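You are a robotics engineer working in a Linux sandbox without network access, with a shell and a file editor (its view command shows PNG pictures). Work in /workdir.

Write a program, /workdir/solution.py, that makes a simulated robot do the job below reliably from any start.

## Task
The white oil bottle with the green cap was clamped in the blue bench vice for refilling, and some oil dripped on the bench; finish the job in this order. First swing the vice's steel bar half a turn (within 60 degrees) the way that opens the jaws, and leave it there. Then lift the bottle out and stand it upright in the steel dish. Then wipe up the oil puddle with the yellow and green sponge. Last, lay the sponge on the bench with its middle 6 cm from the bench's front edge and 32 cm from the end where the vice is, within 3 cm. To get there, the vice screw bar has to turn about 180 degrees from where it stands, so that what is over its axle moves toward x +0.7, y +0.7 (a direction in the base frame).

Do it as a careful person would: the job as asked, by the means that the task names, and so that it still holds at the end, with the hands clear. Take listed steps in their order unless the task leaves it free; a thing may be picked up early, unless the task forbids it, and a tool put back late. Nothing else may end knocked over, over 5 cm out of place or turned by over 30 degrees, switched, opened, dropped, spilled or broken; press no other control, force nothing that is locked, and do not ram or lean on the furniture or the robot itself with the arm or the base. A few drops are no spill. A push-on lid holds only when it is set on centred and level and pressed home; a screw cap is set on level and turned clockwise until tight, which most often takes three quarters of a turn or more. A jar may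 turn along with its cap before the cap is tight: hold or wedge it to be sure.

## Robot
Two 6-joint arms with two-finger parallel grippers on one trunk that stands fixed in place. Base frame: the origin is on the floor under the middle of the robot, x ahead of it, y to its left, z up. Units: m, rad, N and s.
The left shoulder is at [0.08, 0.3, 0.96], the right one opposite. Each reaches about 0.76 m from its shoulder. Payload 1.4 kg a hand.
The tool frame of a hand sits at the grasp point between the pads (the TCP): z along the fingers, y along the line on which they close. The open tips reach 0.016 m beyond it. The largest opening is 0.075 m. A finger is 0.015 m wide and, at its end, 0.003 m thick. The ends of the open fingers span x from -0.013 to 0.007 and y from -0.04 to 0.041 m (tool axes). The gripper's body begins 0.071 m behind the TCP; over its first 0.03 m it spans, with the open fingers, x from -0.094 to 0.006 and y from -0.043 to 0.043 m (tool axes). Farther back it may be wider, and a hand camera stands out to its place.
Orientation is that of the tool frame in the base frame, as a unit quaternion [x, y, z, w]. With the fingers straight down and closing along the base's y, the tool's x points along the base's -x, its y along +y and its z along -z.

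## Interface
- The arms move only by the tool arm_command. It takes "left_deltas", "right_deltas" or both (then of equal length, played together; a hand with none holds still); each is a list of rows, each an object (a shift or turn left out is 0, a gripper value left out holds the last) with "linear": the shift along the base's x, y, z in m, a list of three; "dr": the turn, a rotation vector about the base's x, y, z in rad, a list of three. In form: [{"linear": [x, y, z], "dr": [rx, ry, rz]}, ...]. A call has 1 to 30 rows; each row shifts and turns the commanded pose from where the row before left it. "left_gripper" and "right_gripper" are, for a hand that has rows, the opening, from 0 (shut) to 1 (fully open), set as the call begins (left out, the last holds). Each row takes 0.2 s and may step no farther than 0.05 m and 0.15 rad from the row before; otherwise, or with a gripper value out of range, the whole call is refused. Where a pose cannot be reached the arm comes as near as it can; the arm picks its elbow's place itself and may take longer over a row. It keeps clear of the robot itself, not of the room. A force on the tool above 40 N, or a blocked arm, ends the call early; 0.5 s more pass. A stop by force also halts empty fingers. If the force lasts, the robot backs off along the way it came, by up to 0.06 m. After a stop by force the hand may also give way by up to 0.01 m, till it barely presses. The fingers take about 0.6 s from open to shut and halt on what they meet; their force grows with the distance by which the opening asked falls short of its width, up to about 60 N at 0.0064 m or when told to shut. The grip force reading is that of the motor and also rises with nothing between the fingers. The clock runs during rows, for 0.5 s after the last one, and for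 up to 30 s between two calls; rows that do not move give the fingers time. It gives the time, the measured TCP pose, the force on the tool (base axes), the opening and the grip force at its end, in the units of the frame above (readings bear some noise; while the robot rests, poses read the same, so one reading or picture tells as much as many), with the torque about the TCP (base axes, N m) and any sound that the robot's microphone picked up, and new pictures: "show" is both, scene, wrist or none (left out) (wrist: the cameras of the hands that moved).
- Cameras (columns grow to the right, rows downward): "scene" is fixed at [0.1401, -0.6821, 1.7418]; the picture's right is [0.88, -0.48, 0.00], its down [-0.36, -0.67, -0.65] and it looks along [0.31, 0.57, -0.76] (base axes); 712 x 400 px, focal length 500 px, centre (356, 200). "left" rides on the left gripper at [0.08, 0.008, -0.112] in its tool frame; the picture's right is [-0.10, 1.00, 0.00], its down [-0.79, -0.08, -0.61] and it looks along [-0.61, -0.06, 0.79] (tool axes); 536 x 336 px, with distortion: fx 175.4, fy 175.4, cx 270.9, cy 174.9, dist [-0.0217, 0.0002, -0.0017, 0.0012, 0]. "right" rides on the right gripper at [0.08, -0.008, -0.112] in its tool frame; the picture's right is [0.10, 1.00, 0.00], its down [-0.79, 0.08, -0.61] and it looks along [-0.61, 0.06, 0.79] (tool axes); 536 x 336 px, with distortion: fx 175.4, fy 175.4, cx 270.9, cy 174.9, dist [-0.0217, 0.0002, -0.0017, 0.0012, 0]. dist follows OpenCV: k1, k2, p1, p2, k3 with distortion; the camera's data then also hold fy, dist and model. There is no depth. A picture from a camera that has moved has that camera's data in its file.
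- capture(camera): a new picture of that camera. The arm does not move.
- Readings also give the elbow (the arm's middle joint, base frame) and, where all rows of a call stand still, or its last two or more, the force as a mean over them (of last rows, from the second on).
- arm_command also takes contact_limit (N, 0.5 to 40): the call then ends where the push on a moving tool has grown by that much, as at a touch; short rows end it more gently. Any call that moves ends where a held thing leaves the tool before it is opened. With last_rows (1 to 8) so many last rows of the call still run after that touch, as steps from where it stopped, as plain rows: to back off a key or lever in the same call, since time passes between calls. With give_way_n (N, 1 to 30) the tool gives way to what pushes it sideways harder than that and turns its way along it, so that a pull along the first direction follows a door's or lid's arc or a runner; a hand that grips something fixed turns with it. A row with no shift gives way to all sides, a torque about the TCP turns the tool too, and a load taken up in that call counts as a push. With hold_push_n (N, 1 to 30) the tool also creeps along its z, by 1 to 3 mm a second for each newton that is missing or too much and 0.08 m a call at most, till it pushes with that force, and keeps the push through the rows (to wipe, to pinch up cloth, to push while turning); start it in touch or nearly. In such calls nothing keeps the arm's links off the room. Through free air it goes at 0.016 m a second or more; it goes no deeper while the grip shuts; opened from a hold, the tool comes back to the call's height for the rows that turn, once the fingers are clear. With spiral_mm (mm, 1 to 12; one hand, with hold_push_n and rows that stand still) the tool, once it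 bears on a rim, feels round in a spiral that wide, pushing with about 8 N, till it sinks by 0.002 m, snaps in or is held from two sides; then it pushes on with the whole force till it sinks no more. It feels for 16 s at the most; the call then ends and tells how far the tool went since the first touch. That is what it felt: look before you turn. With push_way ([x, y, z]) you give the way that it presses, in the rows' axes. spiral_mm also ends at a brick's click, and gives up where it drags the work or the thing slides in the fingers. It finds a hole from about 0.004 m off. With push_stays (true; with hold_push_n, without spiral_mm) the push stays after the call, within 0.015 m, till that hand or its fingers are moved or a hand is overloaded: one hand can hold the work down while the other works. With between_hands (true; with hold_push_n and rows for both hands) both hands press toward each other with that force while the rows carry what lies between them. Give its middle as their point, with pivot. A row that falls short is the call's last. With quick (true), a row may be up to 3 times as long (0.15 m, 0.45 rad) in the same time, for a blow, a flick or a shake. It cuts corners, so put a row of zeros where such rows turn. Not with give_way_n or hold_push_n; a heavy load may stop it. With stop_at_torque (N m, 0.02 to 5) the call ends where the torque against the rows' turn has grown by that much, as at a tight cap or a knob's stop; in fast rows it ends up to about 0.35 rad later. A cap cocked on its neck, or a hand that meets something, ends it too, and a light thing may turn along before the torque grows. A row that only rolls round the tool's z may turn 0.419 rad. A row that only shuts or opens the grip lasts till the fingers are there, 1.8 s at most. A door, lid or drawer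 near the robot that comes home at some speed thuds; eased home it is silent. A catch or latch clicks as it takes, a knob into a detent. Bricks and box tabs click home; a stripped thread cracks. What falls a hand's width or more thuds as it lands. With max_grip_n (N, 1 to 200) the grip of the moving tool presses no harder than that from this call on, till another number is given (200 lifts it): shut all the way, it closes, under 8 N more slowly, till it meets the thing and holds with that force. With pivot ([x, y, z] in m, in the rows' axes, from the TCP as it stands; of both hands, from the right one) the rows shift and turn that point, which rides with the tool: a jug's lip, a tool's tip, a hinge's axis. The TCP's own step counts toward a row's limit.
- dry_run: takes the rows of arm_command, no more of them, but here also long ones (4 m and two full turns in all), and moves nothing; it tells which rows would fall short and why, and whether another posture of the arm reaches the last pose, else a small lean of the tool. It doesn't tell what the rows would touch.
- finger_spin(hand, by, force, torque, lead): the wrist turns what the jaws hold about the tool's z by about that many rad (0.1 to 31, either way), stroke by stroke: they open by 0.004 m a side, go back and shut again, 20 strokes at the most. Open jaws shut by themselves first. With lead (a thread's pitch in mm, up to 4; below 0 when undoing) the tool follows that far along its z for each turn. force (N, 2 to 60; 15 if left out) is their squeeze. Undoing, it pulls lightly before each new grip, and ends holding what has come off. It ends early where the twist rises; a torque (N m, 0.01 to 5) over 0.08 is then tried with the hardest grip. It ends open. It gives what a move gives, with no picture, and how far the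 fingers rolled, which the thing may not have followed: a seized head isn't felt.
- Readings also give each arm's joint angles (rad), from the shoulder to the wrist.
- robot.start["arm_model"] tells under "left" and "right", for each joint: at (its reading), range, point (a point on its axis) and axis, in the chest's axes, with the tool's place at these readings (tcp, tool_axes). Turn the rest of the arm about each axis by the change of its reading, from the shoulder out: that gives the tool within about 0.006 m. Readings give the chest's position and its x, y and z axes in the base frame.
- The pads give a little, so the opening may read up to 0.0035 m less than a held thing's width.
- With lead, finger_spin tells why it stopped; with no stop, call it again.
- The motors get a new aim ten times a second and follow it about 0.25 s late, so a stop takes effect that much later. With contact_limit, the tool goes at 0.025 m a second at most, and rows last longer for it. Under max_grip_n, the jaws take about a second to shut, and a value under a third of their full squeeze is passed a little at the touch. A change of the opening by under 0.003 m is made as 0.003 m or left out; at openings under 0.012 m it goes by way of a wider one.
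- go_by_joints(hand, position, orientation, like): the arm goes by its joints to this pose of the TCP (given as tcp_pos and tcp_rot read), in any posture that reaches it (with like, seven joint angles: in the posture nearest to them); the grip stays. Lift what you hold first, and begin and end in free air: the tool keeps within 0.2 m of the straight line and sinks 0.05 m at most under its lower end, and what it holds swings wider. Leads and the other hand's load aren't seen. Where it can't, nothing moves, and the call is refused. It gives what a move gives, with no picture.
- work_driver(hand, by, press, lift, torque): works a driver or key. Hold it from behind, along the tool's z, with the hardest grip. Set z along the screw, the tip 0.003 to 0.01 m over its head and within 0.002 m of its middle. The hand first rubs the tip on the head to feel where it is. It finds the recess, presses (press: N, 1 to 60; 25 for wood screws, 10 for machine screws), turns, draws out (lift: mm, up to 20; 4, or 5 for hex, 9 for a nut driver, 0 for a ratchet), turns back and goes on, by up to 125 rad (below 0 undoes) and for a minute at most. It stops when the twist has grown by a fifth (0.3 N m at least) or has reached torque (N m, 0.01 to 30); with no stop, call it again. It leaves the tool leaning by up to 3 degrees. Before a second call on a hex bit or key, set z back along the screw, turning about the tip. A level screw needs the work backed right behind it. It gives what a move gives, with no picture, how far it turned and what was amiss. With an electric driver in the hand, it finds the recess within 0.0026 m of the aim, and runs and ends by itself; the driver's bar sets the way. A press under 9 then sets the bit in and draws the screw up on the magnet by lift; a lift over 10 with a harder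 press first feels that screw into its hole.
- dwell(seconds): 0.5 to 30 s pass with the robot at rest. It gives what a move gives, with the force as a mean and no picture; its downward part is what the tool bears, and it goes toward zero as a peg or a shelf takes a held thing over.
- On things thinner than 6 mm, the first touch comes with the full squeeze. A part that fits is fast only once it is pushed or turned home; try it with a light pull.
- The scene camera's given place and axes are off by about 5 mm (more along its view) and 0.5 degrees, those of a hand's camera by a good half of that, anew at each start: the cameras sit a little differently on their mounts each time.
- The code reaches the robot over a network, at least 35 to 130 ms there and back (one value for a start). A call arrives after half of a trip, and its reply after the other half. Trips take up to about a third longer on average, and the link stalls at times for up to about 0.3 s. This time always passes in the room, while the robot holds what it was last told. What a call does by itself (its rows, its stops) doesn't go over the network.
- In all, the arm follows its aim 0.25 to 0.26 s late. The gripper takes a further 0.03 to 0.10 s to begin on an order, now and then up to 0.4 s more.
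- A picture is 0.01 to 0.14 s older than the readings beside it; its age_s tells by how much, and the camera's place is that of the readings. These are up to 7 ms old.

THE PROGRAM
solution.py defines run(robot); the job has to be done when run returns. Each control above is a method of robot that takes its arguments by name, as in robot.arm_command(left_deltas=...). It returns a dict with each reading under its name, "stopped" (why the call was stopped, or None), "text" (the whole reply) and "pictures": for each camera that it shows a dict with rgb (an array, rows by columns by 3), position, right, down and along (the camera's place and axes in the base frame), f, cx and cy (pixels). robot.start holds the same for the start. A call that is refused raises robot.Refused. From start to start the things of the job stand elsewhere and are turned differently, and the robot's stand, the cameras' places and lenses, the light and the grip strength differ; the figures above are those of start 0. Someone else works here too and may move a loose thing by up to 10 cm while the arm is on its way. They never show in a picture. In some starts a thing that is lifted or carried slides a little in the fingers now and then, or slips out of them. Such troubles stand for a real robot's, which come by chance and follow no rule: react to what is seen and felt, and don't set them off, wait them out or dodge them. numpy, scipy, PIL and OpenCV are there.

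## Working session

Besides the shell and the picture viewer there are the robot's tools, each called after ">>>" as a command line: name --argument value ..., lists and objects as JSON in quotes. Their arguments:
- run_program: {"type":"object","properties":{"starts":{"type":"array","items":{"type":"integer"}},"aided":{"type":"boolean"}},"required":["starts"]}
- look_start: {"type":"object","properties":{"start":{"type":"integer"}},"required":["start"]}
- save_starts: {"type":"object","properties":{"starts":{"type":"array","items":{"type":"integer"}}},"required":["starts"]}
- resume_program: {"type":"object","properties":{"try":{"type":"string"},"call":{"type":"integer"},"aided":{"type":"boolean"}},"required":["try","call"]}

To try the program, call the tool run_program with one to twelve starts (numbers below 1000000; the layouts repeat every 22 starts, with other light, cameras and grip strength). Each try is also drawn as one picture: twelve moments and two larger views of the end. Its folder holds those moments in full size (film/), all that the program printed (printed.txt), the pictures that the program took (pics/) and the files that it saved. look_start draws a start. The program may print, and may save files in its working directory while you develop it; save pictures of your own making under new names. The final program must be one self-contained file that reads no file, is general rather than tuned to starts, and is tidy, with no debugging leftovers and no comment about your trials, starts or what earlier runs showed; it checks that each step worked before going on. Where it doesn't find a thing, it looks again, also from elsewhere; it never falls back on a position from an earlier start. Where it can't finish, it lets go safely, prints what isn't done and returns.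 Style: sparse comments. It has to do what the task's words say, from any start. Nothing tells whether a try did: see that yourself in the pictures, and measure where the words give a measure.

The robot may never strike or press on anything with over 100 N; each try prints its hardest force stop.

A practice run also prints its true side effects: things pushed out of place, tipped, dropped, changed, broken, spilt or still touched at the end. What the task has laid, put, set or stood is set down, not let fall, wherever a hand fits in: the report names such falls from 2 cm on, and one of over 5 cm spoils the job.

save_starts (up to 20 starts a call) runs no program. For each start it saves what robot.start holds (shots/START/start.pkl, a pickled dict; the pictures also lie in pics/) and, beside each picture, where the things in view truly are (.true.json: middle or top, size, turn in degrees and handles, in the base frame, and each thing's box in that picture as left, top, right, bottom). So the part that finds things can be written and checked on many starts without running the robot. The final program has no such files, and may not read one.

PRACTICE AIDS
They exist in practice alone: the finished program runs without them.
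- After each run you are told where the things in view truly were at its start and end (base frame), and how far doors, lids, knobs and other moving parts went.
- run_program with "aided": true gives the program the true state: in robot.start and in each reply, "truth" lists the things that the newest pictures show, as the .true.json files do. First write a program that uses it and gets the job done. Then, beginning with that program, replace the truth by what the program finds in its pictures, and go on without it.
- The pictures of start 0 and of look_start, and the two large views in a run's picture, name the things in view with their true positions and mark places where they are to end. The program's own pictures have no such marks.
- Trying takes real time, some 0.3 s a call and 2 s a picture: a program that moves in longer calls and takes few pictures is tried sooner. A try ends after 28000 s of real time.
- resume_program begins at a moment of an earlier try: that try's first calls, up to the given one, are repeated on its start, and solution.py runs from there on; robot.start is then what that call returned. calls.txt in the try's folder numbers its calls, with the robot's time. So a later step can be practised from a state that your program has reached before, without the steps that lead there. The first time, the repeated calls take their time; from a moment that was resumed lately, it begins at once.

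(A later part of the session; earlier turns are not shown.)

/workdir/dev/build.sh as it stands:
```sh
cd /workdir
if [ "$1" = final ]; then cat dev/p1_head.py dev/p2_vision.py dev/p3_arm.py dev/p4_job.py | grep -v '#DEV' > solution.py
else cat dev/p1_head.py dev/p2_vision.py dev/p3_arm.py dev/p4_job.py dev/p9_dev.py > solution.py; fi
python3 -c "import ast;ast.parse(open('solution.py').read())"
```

View /workdir/tmp/v.png

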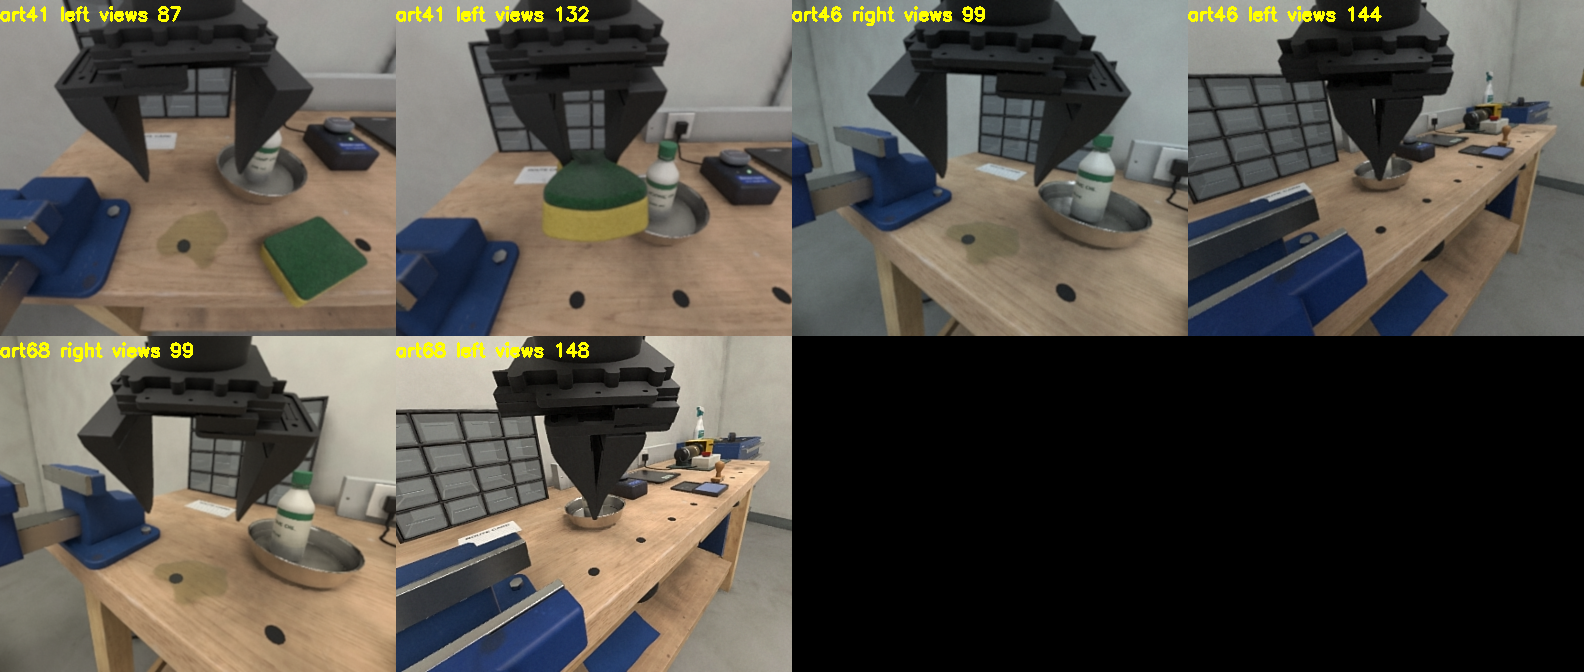

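>>> run_program --starts '[0,1,2,3,5,7]' --aided true

```text
start 0: the program ran to its end; ended at 210 s after 153 calls; force stops 0; side effects: sponge was laid on the spill, not wiped over it; picture: runs/021_start0/film.png
truly, at the start (base frame, m): vice screw bar middle [0.587, 0.078, 0.926], turned to 2880.0 degrees (shut 0.0, open 200.0); silicone oil bottle middle [0.658, 0.014, 1.004], turned -135.0 degrees; steel parts dish middle [0.587, -0.332, 0.901], turned -135.0 degrees; sponge middle [0.433, -0.385, 0.896]; ink pad middle [0.265, -0.548, 0.888], turned -135.0 degrees; battery charger middle [0.509, -0.537, 0.904], turned -135.0 degrees; spare battery pack middle [0.523, -0.552, 0.927], turned -135.0 degrees; left side bench drawer middle [0.623, -0.379, 0.741], slid to 0.0 (shut 0.0, open 0.385); vice jaw middle [0.64, 0.025, 0.95], slid to 0.048 (shut 0.0, open 0.08); lid middle [0.658, 0.014, 1.061], turned -135.0 degrees
truly, at the end (base frame, m): vice screw bar middle [0.585, 0.08, 0.926], turned to 3052.9 degrees (shut 0.0, open 200.0); silicone oil bottle middle [0.588, -0.331, 0.955], turned 178.0 degrees; steel parts dish middle [0.587, -0.332, 0.901], turned -135.0 degrees; sponge middle [0.573, -0.159, 0.913]; side bench top top [0.366, -0.748, 0.88], turned -135.0 degrees; rubber stamp middle [0.156, -0.636, 0.919], turned -135.0 degrees; ink pad middle [0.265, -0.548, 0.888], turned -135.0 degrees; parts scale tare button middle [0.289, -0.721, 0.899], slid to -0.0 (shut 0.0, open 0.002); motor test switch middle [0.092, -0.87, 0.951], turned to 0.0 degrees (shut 0.0, open 60.0); parts scale middle [0.389, -0.742, 0.889], turned -135.0 degrees; battery charger middle [0.509, -0.537, 0.904], turned -135.0 degrees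; spare battery pack middle [0.523, -0.552, 0.927], turned -135.0 degrees; motor test stand cord middle [0.265, -0.921, 0.889]; right side bench drawer middle [0.167, -0.835, 0.741], slid to 0.0 (shut 0.0, open 0.385)
truly, parts that move: vice screw bar turns from 0 (shut) to 200 (open) degrees: 2880 at the start, 2880 to 3052.9 on the way, 3052.9 at the end; left side bench drawer slides from 0 (shut) to 385 (open) mm: 0 at the start, 0 to 0 on the way, 0 at the end; vice jaw slides from 0 (shut) to 80 (open) mm: 48 at the start, 48 to 50.9 on the way, 50.9 at the end; top right small parts cabinet drawer slides from 0 (shut) to 125 (open) mm: 0 at the start, 0 to 0 on the way, 0 at the end; second right small parts cabinet drawer slides from 0 (shut) to 125 (open) mm: 0 at the start, 0 to 0 on the way, 0 at the end; top third small parts cabinet drawer slides from 0 (shut) to 125 (open) mm: 0 at the start, 0 to 0 on the way, 0 at the end; third right small parts cabinet drawer slides from 0 (shut) to 125 (open) mm: 0 at the start, 0 to 0 on the way, 0 at the end; second third small parts cabinet drawer slides from 0 (shut) to 125 (open) mm: 0 at the start, 0 to 0 on the way, 0 at the end
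Stopped: the sponge was not found. Not done: wiping up the oil, laying the sponge down.

start 1: the program ran to its end; ended at 245 s after 213 calls; force stops 0; side effects: none; picture: runs/021_start1/film.png
truly, at the start (base frame, m): vice screw bar middle [0.622, 0.043, 0.926], turned to 2880.0 degrees (shut 0.0, open 200.0); silicone oil bottle middle [0.693, -0.021, 1.004], turned -135.0 degrees; steel parts dish middle [0.622, -0.368, 0.901], turned -135.0 degrees; sponge middle [0.448, -0.339, 0.896]; side bench top top [0.402, -0.783, 0.88], turned -135.0 degrees; ink pad middle [0.3, -0.583, 0.888], turned -135.0 degrees; battery charger middle [0.544, -0.573, 0.904], turned -135.0 degrees; spare battery pack middle [0.559, -0.587, 0.927], turned -135.0 degrees; rubber stamp middle [0.191, -0.672, 0.919], turned -135.0 degrees; left side bench drawer middle [0.658, -0.414, 0.741], slid to 0.0 (shut 0.0, open 0.385); vice jaw middle [0.675, -0.01, 0.95], slid to 0.048 (shut 0.0, open 0.08)
truly, at the end (base frame, m): vice screw bar middle [0.62, 0.044, 0.926], turned to 3042.8 degrees (shut 0.0, open 200.0); silicone oil bottle middle [0.622, -0.369, 0.955], turned -166.0 degrees; steel parts dish middle [0.622, -0.368, 0.901], turned -135.0 degrees; sponge middle [0.601, -0.217, 0.896]; side bench top top [0.402, -0.783, 0.88], turned -135.0 degrees; ink pad middle [0.3, -0.583, 0.888], turned -135.0 degrees; lid middle [0.622, -0.369, 1.012], turned -166.0 degrees; battery charger middle [0.544, -0.573, 0.904], turned -135.0 degrees; spare battery pack middle [0.559, -0.587, 0.927], turned -135.0 degrees; rubber stamp middle [0.191, -0.672, 0.919], turned -135.0 degrees; parts scale tare button middle [0.325, -0.756, 0.899], slid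 to -0.0 (shut 0.0, open 0.002)
truly, parts that move: vice screw bar turns from 0 (shut) to 200 (open) degrees: 2880 at the start, 2880 to 3042.8 on the way, 3042.8 at the end; left side bench drawer slides from 0 (shut) to 385 (open) mm: 0 at the start, 0 to 0 on the way, 0 at the end; vice jaw slides from 0 (shut) to 80 (open) mm: 48 at the start, 48 to 50.7 on the way, 50.7 at the end; second right small parts cabinet drawer slides from 0 (shut) to 125 (open) mm: 0 at the start, 0 to 0 on the way, 0 at the end; top right small parts cabinet drawer slides from 0 (shut) to 125 (open) mm: 0 at the start, 0 to 0 on the way, 0 at the end; third right small parts cabinet drawer slides from 0 (shut) to 125 (open) mm: 0 at the start, 0 to 0 on the way, 0 at the end; second third small parts cabinet drawer slides from 0 (shut) to 125 (open) mm: 0 at the start, 0 to 0 on the way, 0 at the end; bottom right small parts cabinet drawer slides from 0 (shut) to 125 (open) mm: 0 at the start, 0 to 0 on the way, 0 at the end

start 2: the program ran to its end; ended at 250 s after 217 calls; force stops 0; side effects: none; picture: runs/021_start2/film.png
truly, at the start (base frame, m): vice screw bar middle [0.36, 0.17, 0.926], turned to 2880.0 degrees (shut 0.0, open 200.0); silicone oil bottle middle [0.455, 0.175, 1.004], turned -90.0 degrees; steel parts dish middle [0.67, -0.122, 0.901], turned -177.0 degrees; sponge middle [0.546, -0.263, 0.896]; vice jaw middle [0.435, 0.17, 0.95], slid to 0.048 (shut 0.0, open 0.08); lid middle [0.455, 0.175, 1.061], turned -90.0 degrees; ink pad middle [0.575, -0.5, 0.888], turned -90.0 degrees; battery charger middle [0.74, -0.32, 0.904], turned -90.0 degrees; spare battery pack middle [0.76, -0.32, 0.927], turned -90.0 degrees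; rubber stamp middle [0.56, -0.64, 0.919], turned -90.0 degrees; left side bench drawer middle [0.708, -0.127, 0.741], slid to 0.0 (shut 0.0, open 0.385); parts scale tare button middle [0.714, -0.605, 0.899], slid to -0.0 (shut 0.0, open 0.002); route card middle [0.8, 0.1, 0.881], turned -90.0 degrees
truly, at the end (base frame, m): vice screw bar middle [0.357, 0.17, 0.926], turned to 3060.8 degrees (shut 0.0, open 200.0); silicone oil bottle middle [0.674, -0.117, 0.955], turned -145.0 degrees; steel parts dish middle [0.67, -0.122, 0.901], turned -177.0 degrees; sponge middle [0.54, -0.019, 0.896]; side bench top top [0.788, -0.57, 0.88], turned -90.0 degrees; vice jaw middle [0.432, 0.17, 0.95], slid to 0.051 (shut 0.0, open 0.08); ink pad middle [0.575, -0.5, 0.888], turned -90.0 degrees; rubber stamp middle [0.56, -0.64, 0.919], turned -90.0 degrees; lid middle [0.674, -0.117, 1.012], turned -145.0 degrees
truly, parts that move: vice screw bar turns from 0 (shut) to 200 (open) degrees: 2880 at the start, 2880 to 3060.8 on the way, 3060.8 at the end; vice jaw slides from 0 (shut) to 80 (open) mm: 48 at the start, 48 to 51 on the way, 51 at the end; left side bench drawer slides from 0 (shut) to 385 (open) mm: 0 at the start, 0 to 0 on the way, 0 at the end; parts scale tare button slides from 0 (shut) to 2 (open) mm: -0 at the start, -0 to -0 on the way, -0 at the end; top right small parts cabinet drawer slides from 0 (shut) to 125 (open) mm: 0 at the start, 0 to 0 on the way, 0 at the end; second right small parts cabinet drawer slides from 0 (shut) to 125 (open) mm: 0 at the start, 0 to 0 on the way, 0 at the end; top third small parts cabinet drawer slides from 0 (shut) to 125 (open) mm: 0 at the start, 0 to 0 on the way, 0 at the end; third right small parts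 cabinet drawer slides from 0 (shut) to 125 (open) mm: 0 at the start, 0 to 0 on the way, 0 at the end

start 3: the program ran to its end; ended at 238 s after 214 calls; force stops 0; side effects: none; picture: runs/021_start3/film.png
truly, at the start (base frame, m): vice screw bar middle [0.551, 0.043, 0.926], turned to 2880.0 degrees (shut 0.0, open 200.0); silicone oil bottle middle [0.621, -0.029, 1.004], turned -32.0 degrees; steel parts dish middle [0.554, -0.387, 0.901], turned -57.0 degrees; sponge middle [0.424, -0.292, 0.896]; side bench top top [0.331, -0.783, 0.88], turned -135.0 degrees; ink pad middle [0.23, -0.583, 0.888], turned -135.0 degrees; battery charger middle [0.474, -0.573, 0.904], turned -135.0 degrees; left side bench drawer middle [0.587, -0.414, 0.741], slid to 0.0 (shut 0.0, open 0.385); spare battery pack middle [0.488, -0.587, 0.927], turned -135.0 degrees; vice jaw middle [0.604, -0.01, 0.95], slid to 0.048 (shut 0.0, open 0.08); rubber stamp middle [0.12, -0.672, 0.919], turned -135.0 degrees; lid middle [0.621, -0.029, 1.061], turned -32.0 degrees
truly, at the end (base frame, m): vice screw bar middle [0.549, 0.045, 0.926], turned to 3057.4 degrees (shut 0.0, open 200.0); silicone oil bottle middle [0.559, -0.388, 0.955], turned -69.0 degrees; steel parts dish middle [0.554, -0.387, 0.901], turned -57.0 degrees; sponge middle [0.543, -0.217, 0.896]; side bench top top [0.331, -0.783, 0.88], turned -135.0 degrees; lid middle [0.559, -0.388, 1.012], turned -69.0 degrees; ink pad middle [0.23, -0.583, 0.888], turned -135.0 degrees; spare battery pack middle [0.488, -0.587, 0.927], turned -135.0 degrees; battery charger middle [0.474, -0.573, 0.904], turned -135.0 degrees; rubber stamp middle [0.12, -0.672, 0.919], turned -135.0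 degrees; parts scale tare button middle [0.254, -0.756, 0.899], slid to -0.0 (shut 0.0, open 0.002)
truly, parts that move: vice screw bar turns from 0 (shut) to 200 (open) degrees: 2880 at the start, 2880 to 3057.4 on the way, 3057.4 at the end; left side bench drawer slides from 0 (shut) to 385 (open) mm: 0 at the start, 0 to 0 on the way, 0 at the end; vice jaw slides from 0 (shut) to 80 (open) mm: 48 at the start, 48 to 51 on the way, 51 at the end; parts scale tare button slides from 0 (shut) to 2 (open) mm: -0 at the start, -0 to -0 on the way, -0 at the end; top right small parts cabinet drawer slides from 0 (shut) to 125 (open) mm: 0 at the start, 0 to 0 on the way, 0 at the end; second right small parts cabinet drawer slides from 0 (shut) to 125 (open) mm: 0 at the start, 0 to 0 on the way, 0 at the end; third right small parts cabinet drawer slides from 0 (shut) to 125 (open) mm: 0 at the start, 0 to 0 on the way, 0 at the end; second third small parts cabinet drawer slides from 0 (shut) to 125 (open) mm: 0 at the start, 0 to 0 on the way, 0 at the end

start 5: the program ran to its end; ended at 193 s after 158 calls; force stops 0; side effects: sponge on the floor; sponge was dropped, not set down; sponge was laid on the spill, not wiped over it; sponge was let fall 98 cm into its place; picture: runs/021_start5/film.png
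truly, at the start (base frame, m): vice screw bar middle [0.587, 0.078, 0.926], turned to 2880.0 degrees (shut 0.0, open 200.0); silicone oil bottle middle [0.658, 0.014, 1.004], turned -135.0 degrees; steel parts dish middle [0.587, -0.332, 0.901], turned -135.0 degrees; sponge middle [0.453, -0.279, 0.896]; side bench top top [0.366, -0.748, 0.88], turned -135.0 degrees; ink pad middle [0.265, -0.548, 0.888], turned -135.0 degrees; battery charger middle [0.509, -0.537, 0.904], turned -135.0 degrees; spare battery pack middle [0.523, -0.552, 0.927], turned -135.0 degrees; left side bench drawer middle [0.623, -0.379, 0.741], slid to 0.0 (shut 0.0, open 0.385); rubber stamp middle [0.156, -0.636, 0.919], turned -135.0 degrees; vice jaw middle [0.64, 0.025, 0.95], slid to 0.048 (shut 0.0, open 0.08); parts scale tare button middle [0.289, -0.721, 0.899], slid to -0.0 (shut 0.0, open 0.002); lid middle [0.658, 0.014, 1.061], turned -135.0 degrees; parts scale middle [0.389, -0.742, 0.889], turned -135.0 degrees
truly, at the end (base frame, m): vice screw bar middle [0.585, 0.08, 0.926], turned to 3055.6 degrees (shut 0.0, open 200.0); silicone oil bottle middle [0.593, -0.33, 0.955], turned -168.0 degrees; steel parts dish middle [0.587, -0.332, 0.901], turned -135.0 degrees; sponge middle [0.402, -0.085, 0.016]; side bench top top [0.366, -0.748, 0.88], turned -135.0 degrees; ink pad middle [0.265, -0.548, 0.888], turned -135.0 degrees; lid middle [0.593, -0.33, 1.012], turned -168.0 degrees; spare battery pack middle [0.523, -0.552, 0.927], turned -135.0 degrees; battery charger middle [0.509, -0.537, 0.904], turned -135.0 degrees; rubber stamp middle [0.156, -0.636, 0.919], turned -135.0 degrees; parts scale tare button middle [0.289, -0.721, 0.899], slid to -0.0 (shut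 0.0, open 0.002); parts scale middle [0.389, -0.742, 0.889], turned -135.0 degrees
truly, parts that move: vice screw bar turns from 0 (shut) to 200 (open) degrees: 2880 at the start, 2880 to 3055.6 on the way, 3055.6 at the end; left side bench drawer slides from 0 (shut) to 385 (open) mm: 0 at the start, 0 to 0 on the way, 0 at the end; vice jaw slides from 0 (shut) to 80 (open) mm: 48 at the start, 48 to 50.9 on the way, 50.9 at the end; parts scale tare button slides from 0 (shut) to 2 (open) mm: -0 at the start, -0 to -0 on the way, -0 at the end; second right small parts cabinet drawer slides from 0 (shut) to 125 (open) mm: 0 at the start, 0 to 0 on the way, 0 at the end; top right small parts cabinet drawer slides from 0 (shut) to 125 (open) mm: 0 at the start, 0 to 0 on the way, 0 at the end; third right small parts cabinet drawer slides from 0 (shut) to 125 (open) mm: 0 at the start, 0 to 0 on the way, 0 at the end; second third small parts cabinet drawer slides from 0 (shut) to 125 (open) mm: 0 at the start, 0 to 0 on the way, 0 at the end
Stopped: the sponge was not found. Not done: wiping up the oil, laying the sponge down.

start 7: the program ran to its end; ended at 189 s after 154 calls; force stops 0; side effects: sponge on the floor; sponge was dropped, not set down; sponge was laid on the spill, not wiped over it; picture: runs/021_start7/film.png
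truly, at the start (base frame, m): vice screw bar middle [0.587, 0.078, 0.926], turned to 2880.0 degrees (shut 0.0, open 200.0); silicone oil bottle middle [0.658, 0.014, 1.004], turned -135.0 degrees; steel parts dish middle [0.587, -0.332, 0.901], turned -135.0 degrees; sponge middle [0.467, -0.27, 0.896]; ink pad middle [0.265, -0.548, 0.888], turned -135.0 degrees; battery charger middle [0.509, -0.537, 0.904], turned -135.0 degrees; spare battery pack middle [0.523, -0.552, 0.927], turned -135.0 degrees; left side bench drawer middle [0.623, -0.379, 0.741], slid to 0.0 (shut 0.0, open 0.385); rubber stamp middle [0.156, -0.636, 0.919], turned -135.0 degrees; vice jaw middle [0.64, 0.025, 0.95], slid to 0.048 (shut 0.0, open 0.08); lid middle [0.658, 0.014, 1.061], turned -135.0 degrees
truly, at the end (base frame, m): vice screw bar middle [0.585, 0.08, 0.926], turned to 3052.6 degrees (shut 0.0, open 200.0); silicone oil bottle middle [0.587, -0.324, 0.955], turned -151.0 degrees; steel parts dish middle [0.587, -0.332, 0.901], turned -135.0 degrees; sponge middle [0.368, 0.149, 0.033]; side bench top top [0.366, -0.748, 0.88], turned -135.0 degrees; lid middle [0.587, -0.324, 1.012], turned -151.0 degrees; ink pad middle [0.265, -0.548, 0.888], turned -135.0 degrees; spare battery pack middle [0.523, -0.552, 0.927], turned -135.0 degrees; battery charger middle [0.509, -0.537, 0.904], turned -135.0 degrees; rubber stamp middle [0.156, -0.636, 0.919], turned -135.0 degrees; parts scale tare button middle [0.289, -0.721, 0.899], slid to -0.0 (shut 0.0, open 0.002); parts scale middle [0.389, -0.742, 0.889], turned -135.0 degrees
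truly, parts that move: vice screw bar turns from 0 (shut) to 200 (open) degrees: 2880 at the start, 2880 to 3052.6 on the way, 3052.6 at the end; left side bench drawer slides from 0 (shut) to 385 (open) mm: 0 at the start, 0 to 0 on the way, 0 at the end; vice jaw slides from 0 (shut) to 80 (open) mm: 48 at the start, 48 to 50.9 on the way, 50.9 at the end; second right small parts cabinet drawer slides from 0 (shut) to 125 (open) mm: 0 at the start, 0 to 0 on the way, 0 at the end; top right small parts cabinet drawer slides from 0 (shut) to 125 (open) mm: 0 at the start, 0 to 0 on the way, 0 at the end; third right small parts cabinet drawer slides from 0 (shut) to 125 (open) mm: 0 at the start, 0 to 0 on the way, 0 at the end; second third small parts cabinet drawer slides from 0 (shut) to 125 (open) mm: 0 at the start, 0 to 0 on the way, 0 at the end; top third small parts cabinet drawer slides from 0 (shut) to 125 (open) mm: 0 at the start, 0 to 0 on the way, 0 at the end
Stopped: the sponge was not found. Not done: wiping up the oil, laying the sponge down.
```

```bash
cd /workdir; sh dev/build.sh; for s in 0 5 7 1 2 3; do echo == $s; grep -n -B6 -A8 "STAGED" runs/021_start$s/log.txt | cut -c1-190; done
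```

```text
== 0
154-[112 139]       . right [ 0.436 -0.385  0.903] lead [ 0.7 -1.3 -3.8] gap 0.0750 gf 0.000 F [-0.1, 1.2, 0.5]
155-[112 139] at sponge [ 0.072 -0.424  0.421] [ 0.433 -0.385  0.896]
156-[113 143]       . right [ 0.438 -0.386  0.902] lead [-0.9 -0.8 -3.7] gap 0.0358 gf 9.400 F [-0.1, 0.3, 2.1]
157-[113 143] gripped 0.036 9.400
158-[114 144]       . right [ 0.437 -0.385  0.936] lead [ 1.3 -0.9  6.2] gap 0.0329 gf 9.100 F [-1.1, -0.6, -3.3]
159-[115 144] route right 20 clear 0.022 
160:[116 149] STAGED DROP 0.990 21 22
161-[118 152]       . right [ 0.59  -0.128  0.943] lead [ 1.7 -0.3  0.3] gap 0.0540 gf 0.100 F [-4.1, -1.4, -1.1]
162-[119 154]       . right [ 0.594 -0.128  0.923] lead [ -1.1  -0.4 -11.4] gap 0.0339 gf 1.900 F [3.2, 1.1, 3.7]
163-[120 154]       . right [ 0.596 -0.127  0.92 ] lead [ -5.8  -1.3 -20.4] gap 0.0213 gf 2.500 F [7.6, 3.7, 6.2]
164-[121 155]       . right [ 0.595 -0.125  0.921] lead [ -9.1  -4.7 -30.3] gap 0.0118 gf 3.900 F [-0.4, 1.1, 5.8]
165-[122 156] SLIPPED [ 0.594 -0.125  0.919] 0.000
166-[123 157]       . right [ 0.594 -0.125  0.918] lead [-0.3 -0.1 -4.4] gap 0.0001 gf 1.700 F [0.2, 1.5, 5.4]
167-[124 158]       . right [ 0.595 -0.128  0.915] lead [-1.5  2.9 -1.3] gap 0.0750 gf 0.000 F [-1.8, -0.9, 3.6]
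168-[125 160]       . right [ 0.549 -0.143  0.953] lead [12.5  9.  31.4] gap 0.0750 gf 0.100 F [1.6, -0.5, -2.4]
== 5
162-[119 140]       . right [ 0.455 -0.276  0.901] lead [ 0.2 -0.4 -4.7] gap 0.0750 gf 0.100 F [-1.3, -0.2, 1.6]
163-[119 140] at sponge [-1.2 -0.  -2.3] [ 0.453 -0.279  0.896]
164-[120 146]       . right [ 0.457 -0.276  0.902] lead [-1.9 -1.  -5.5] gap 0.0320 gf 9.300 F [0.7, -0.8, 2.4]
165-[120 146] gripped 0.032 9.300
166-[121 147]       . right [ 0.455 -0.275  0.937] lead [ 1.6 -0.7  4.6] gap 0.0293 gf 8.800 F [0.4, -0.7, -1.9]
167-[122 147] route right 16 clear 0.019 
168:[123 150] STAGED DROP 0.550 8 16
169-[124 151] SOUND heard thud, thud, thud
170-[124 151] NEWKEYS {'heard': 'thud, thud, thud'}
171-[125 152]       . right [ 0.486 -0.189  0.999] lead [101.4  60.  -60.5] gap 0.0528 gf 0.100 F [-8.1, -2.0, -4.3]
172-[126 152] route right 8 clear 0.019 
173-[127 156] SLIPPED [ 0.484 -0.188  0.998] 0.000
174-[128 156]       . right [ 0.488 -0.188  0.998] lead [-4.  -0.5 -5.3] gap 0.0000 gf 14.200 F [-1.8, -1.5, 0.7]
175-[129 158]       . right [ 0.489 -0.187  0.995] lead [-4.7 -1.2 -2.4] gap 0.0750 gf 0.000 F [-0.1, -0.2, 1.3]
176-[130 160]       . right [ 0.465 -0.198  1.058] lead [-7.4 -2.3  7.4] gap 0.0750 gf 0.100 F [-0.7, 1.0, -3.1]
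== 7
157-[113 134]       . right [ 0.475 -0.266  0.903] lead [-0.1 -0.7 -4.5] gap 0.0746 gf 0.000 F [2.3, -1.3, 0.7]
158-[113 134] at sponge [-1.877 -1.056  0.596] [ 0.467 -0.27   0.896]
159-[114 138]       . right [ 0.476 -0.266  0.903] lead [-1.1 -1.4 -4.2] gap 0.0358 gf 8.600 F [2.2, -1.3, 3.1]
160-[114 138] gripped 0.036 8.600
161-[115 140]       . right [ 0.474 -0.265  0.935] lead [ 2.5 -0.2  8.1] gap 0.0333 gf 9.200 F [-4.8, 0.1, -3.9]
162-[116 140] route right 17 clear 0.018 
163:[117 143] STAGED DROP 0.800 13 17
164-[118 145] SOUND heard thud, thud
165-[118 145] NEWKEYS {'heard': 'thud, thud'}
166-[119 146]       . right [ 0.551 -0.146  0.964] lead [ 42.3  12.7 -21.7] gap 0.0534 gf 0.100 F [-1.2, -0.2, 0.8]
167-[120 146] route right 5 clear 0.018 
168-[121 149]       . right [ 0.553 -0.144  0.965] lead [ 40.2  10.9 -22.6] gap 0.0205 gf 0.000 F [2.8, 0.1, 0.4]
169-[122 149] route right 5 clear 0.018 
170-[123 150] SLIPPED [ 0.55  -0.144  0.962] 0.000
171-[124 151]       . right [ 0.553 -0.143  0.964] lead [-3.4 -1.1 -6.2] gap 0.0000 gf 0.000 F [-7.3, -3.4, -0.8]
== 1
164-[121 145]       . right [ 0.448 -0.34   0.905] lead [ 0.4 -0.  -4.7] gap 0.0749 gf 0.000 F [-1.0, -1.0, 2.4]
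165-[121 145] at sponge [0.401 0.644 1.232] [ 0.448 -0.339  0.896]
166-[122 150]       . right [ 0.45  -0.34   0.906] lead [-1.4 -0.2 -5.6] gap 0.0347 gf 8.900 F [-1.3, 0.7, 1.0]
167-[122 150] gripped 0.035 8.900
168-[123 151]       . right [ 0.448 -0.34   0.94 ] lead [ 2.8 -0.1  6. ] gap 0.0318 gf 8.700 F [-4.1, 1.7, -2.6]
169-[124 151] route right 18 clear 0.021 
170:[124 151] STAGED DROP 0.000 0 18
171-[126 154]       . right [ 0.445 -0.34   0.969] lead [181.9 164.2 -23.4] gap 0.0528 gf 0.000 F [1.2, 0.5, -1.2]
172-[127 154] DRY right hand would fall short: row 1, 2, 3, 4, 5, 6, 7, 8, 9 (row 1: joint 4 at its end (1 is at the shoulder); short by 0.073 m and 0.157 rad; another posture of the arm rea
173-[128 154] DRY right hand would fall short: row 1, 2, 3, 4, 5, 6 (row 1: joint 4 at its end (1 is at the shoulder); short by 0.061 m and 0.122 rad; another posture of the arm reaches the 
174-[129 154] DRY right hand would fall short: row 1, 2, 3, 4, 5, 6, 7, 8, 9, 10, 11, 12 (row 1: joint 4 at its end (1 is at the shoulder); short by 0.075 m and 0.157 rad; another posture of
175-[130 154] DRY right hand would fall short: row 1, 2, 3, 4, 5, 6, 7, 8, 9, 10, 11 (row 1: joint 4 at its end (1 is at the shoulder); short by 0.074 m and 0.157 rad; another posture of the
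176-[131 154] DRY right hand would fall short: row 1, 2, 3, 4, 5, 6, 7, 8, 9, 10 (row 1: joint 4 at its end (1 is at the shoulder); short by 0.075 m and 0.157 rad; another posture of the arm
177-[132 154] DRY right hand would fall short: row 1, 2, 3, 4, 5, 6, 7 (row 1: joint 4 at its end (1 is at the shoulder); short by 0.073 m and 0.157 rad; another posture of the arm reaches t
178-[133 154] DRY right hand would fall short: row 1, 2, 3, 4, 5, 6, 7, 8, 9, 10 (row 1: joint 4 at its end (1 is at the shoulder); short by 0.074 m and 0.157 rad; another posture of the arm
== 2
165-[123 143]       . right [ 0.55  -0.26   0.907] lead [-2.7  1.  -8.2] gap 0.0750 gf 0.000 F [3.4, -1.0, 2.7]
166-[123 143] at sponge [-1.362 -1.245 -1.261] [ 0.546 -0.263  0.896]
167-[124 148]       . right [ 0.551 -0.259  0.907] lead [-3.8 -0.4 -8.2] gap 0.0319 gf 9.300 F [4.3, -1.9, 4.1]
168-[124 148] gripped 0.032 9.300
169-[125 149]       . right [ 0.55  -0.259  0.947] lead [ 0.7  0.4 -0.2] gap 0.0293 gf 9.200 F [-9.6, 0.9, -3.2]
170-[126 149] route right 23 clear 0.020 
171:[127 152] STAGED DROP 0.550 12 23
172-[128 153] SOUND heard thud
173-[128 153] NEWKEYS {'heard': 'thud'}
174-[129 155]       . right [ 0.498 -0.08   1.022] lead [ 29.8 115.9 -76.8] gap 0.0532 gf 0.100 F [0.1, -0.5, 1.1]
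175-[130 155] DRY right hand would fall short: row 1 (row 1: joint 4 at its end (1 is at the shoulder); short by 0.018 m and 0.035 rad; another posture of the arm reaches the last pose)
176-[131 155] DRY right hand would fall short: row 1 (row 1: joint 4 at its end (1 is at the shoulder); short by 0.018 m and 0.035 rad; another posture of the arm reaches the last pose)
177-[132 155] DRY right hand would fall short: row 1, 2, 3 (row 1: joint 4 at its end (1 is at the shoulder); short by 0.017 m and 0.035 rad; another posture of the arm reaches the last pose
178-[133 155] DRY right hand would fall short: row 1, 2, 3 (row 1: joint 4 at its end (1 is at the shoulder); short by 0.019 m and 0.035 rad; another posture of the arm reaches the last pose
179-[134 155] DRY right hand would fall short: row 1, 2, 3, 4 (row 1: joint 4 at its end (1 is at the shoulder); short by 0.019 m and 0.035 rad; another posture of the arm reaches the last p
== 3
163-[120 140]       . right [ 0.428 -0.291  0.907] lead [-0.8  1.8 -5.8] gap 0.0750 gf 0.100 F [0.1, -1.1, 2.6]
164-[120 140] at sponge [0.014 0.017 0.155] [ 0.424 -0.292  0.896]
165-[121 144]       . right [ 0.43  -0.291  0.908] lead [-2.4  1.7 -6.2] gap 0.0325 gf 9.700 F [-1.4, 0.7, 2.1]
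166-[121 144] gripped 0.033 9.700
167-[122 146]       . right [ 0.428 -0.292  0.941] lead [1.9 0.7 6.7] gap 0.0297 gf 9.600 F [-1.0, 0.8, -3.0]
168-[123 146] route right 19 clear 0.020 
169:[123 146] STAGED DROP 0.000 0 19
170-[125 149]       . right [ 0.426 -0.293  0.971] lead [134.1 129.3 -23.6] gap 0.0448 gf 0.000 F [-3.1, 1.2, -2.3]
171-[126 149] DRY right hand would fall short: row 1, 2, 3, 4, 5, 6, 7, 8, 9 (row 1: joint 4 at its end (1 is at the shoulder); short by 0.061 m and 0.227 rad; another posture of the arm rea
172-[127 149] DRY right hand would fall short: row 1, 2, 3, 4, 5, 6, 7 (row 1: joint 4 at its end (1 is at the shoulder); short by 0.061 m and 0.227 rad; another posture of the arm reaches t
173-[128 149] DRY right hand would fall short: row 1, 2, 3, 4, 5, 6, 7 (row 1: joint 4 at its end (1 is at the shoulder); short by 0.045 m and 0.175 rad; another posture of the arm reaches t
174-[129 149] DRY right hand would fall short: row 1, 2, 3, 4, 5, 6, 7, 8, 9, 10 (row 1: joint 4 at its end (1 is at the shoulder); short by 0.061 m and 0.227 rad; another posture of the arm
175-[130 149] DRY right hand would fall short: row 1, 2, 3, 4, 5, 6, 7, 8, 9, 10, 11, 12 (row 1: joint 4 at its end (1 is at the shoulder); short by 0.061 m and 0.227 rad; another posture of
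176-[131 149] DRY right hand would fall short: row 1, 2, 3, 4, 5, 6, 7, 8, 9, 10 (row 1: joint 4 at its end (1 is at the shoulder); short by 0.057 m and 0.209 rad; another posture of the arm
177-[132 149] DRY right hand would fall short: row 1, 2, 3, 4, 5, 6, 7, 8 (row 1: joint 4 at its end (1 is at the shoulder); short by 0.048 m and 0.175 rad; another posture of the arm reache
```

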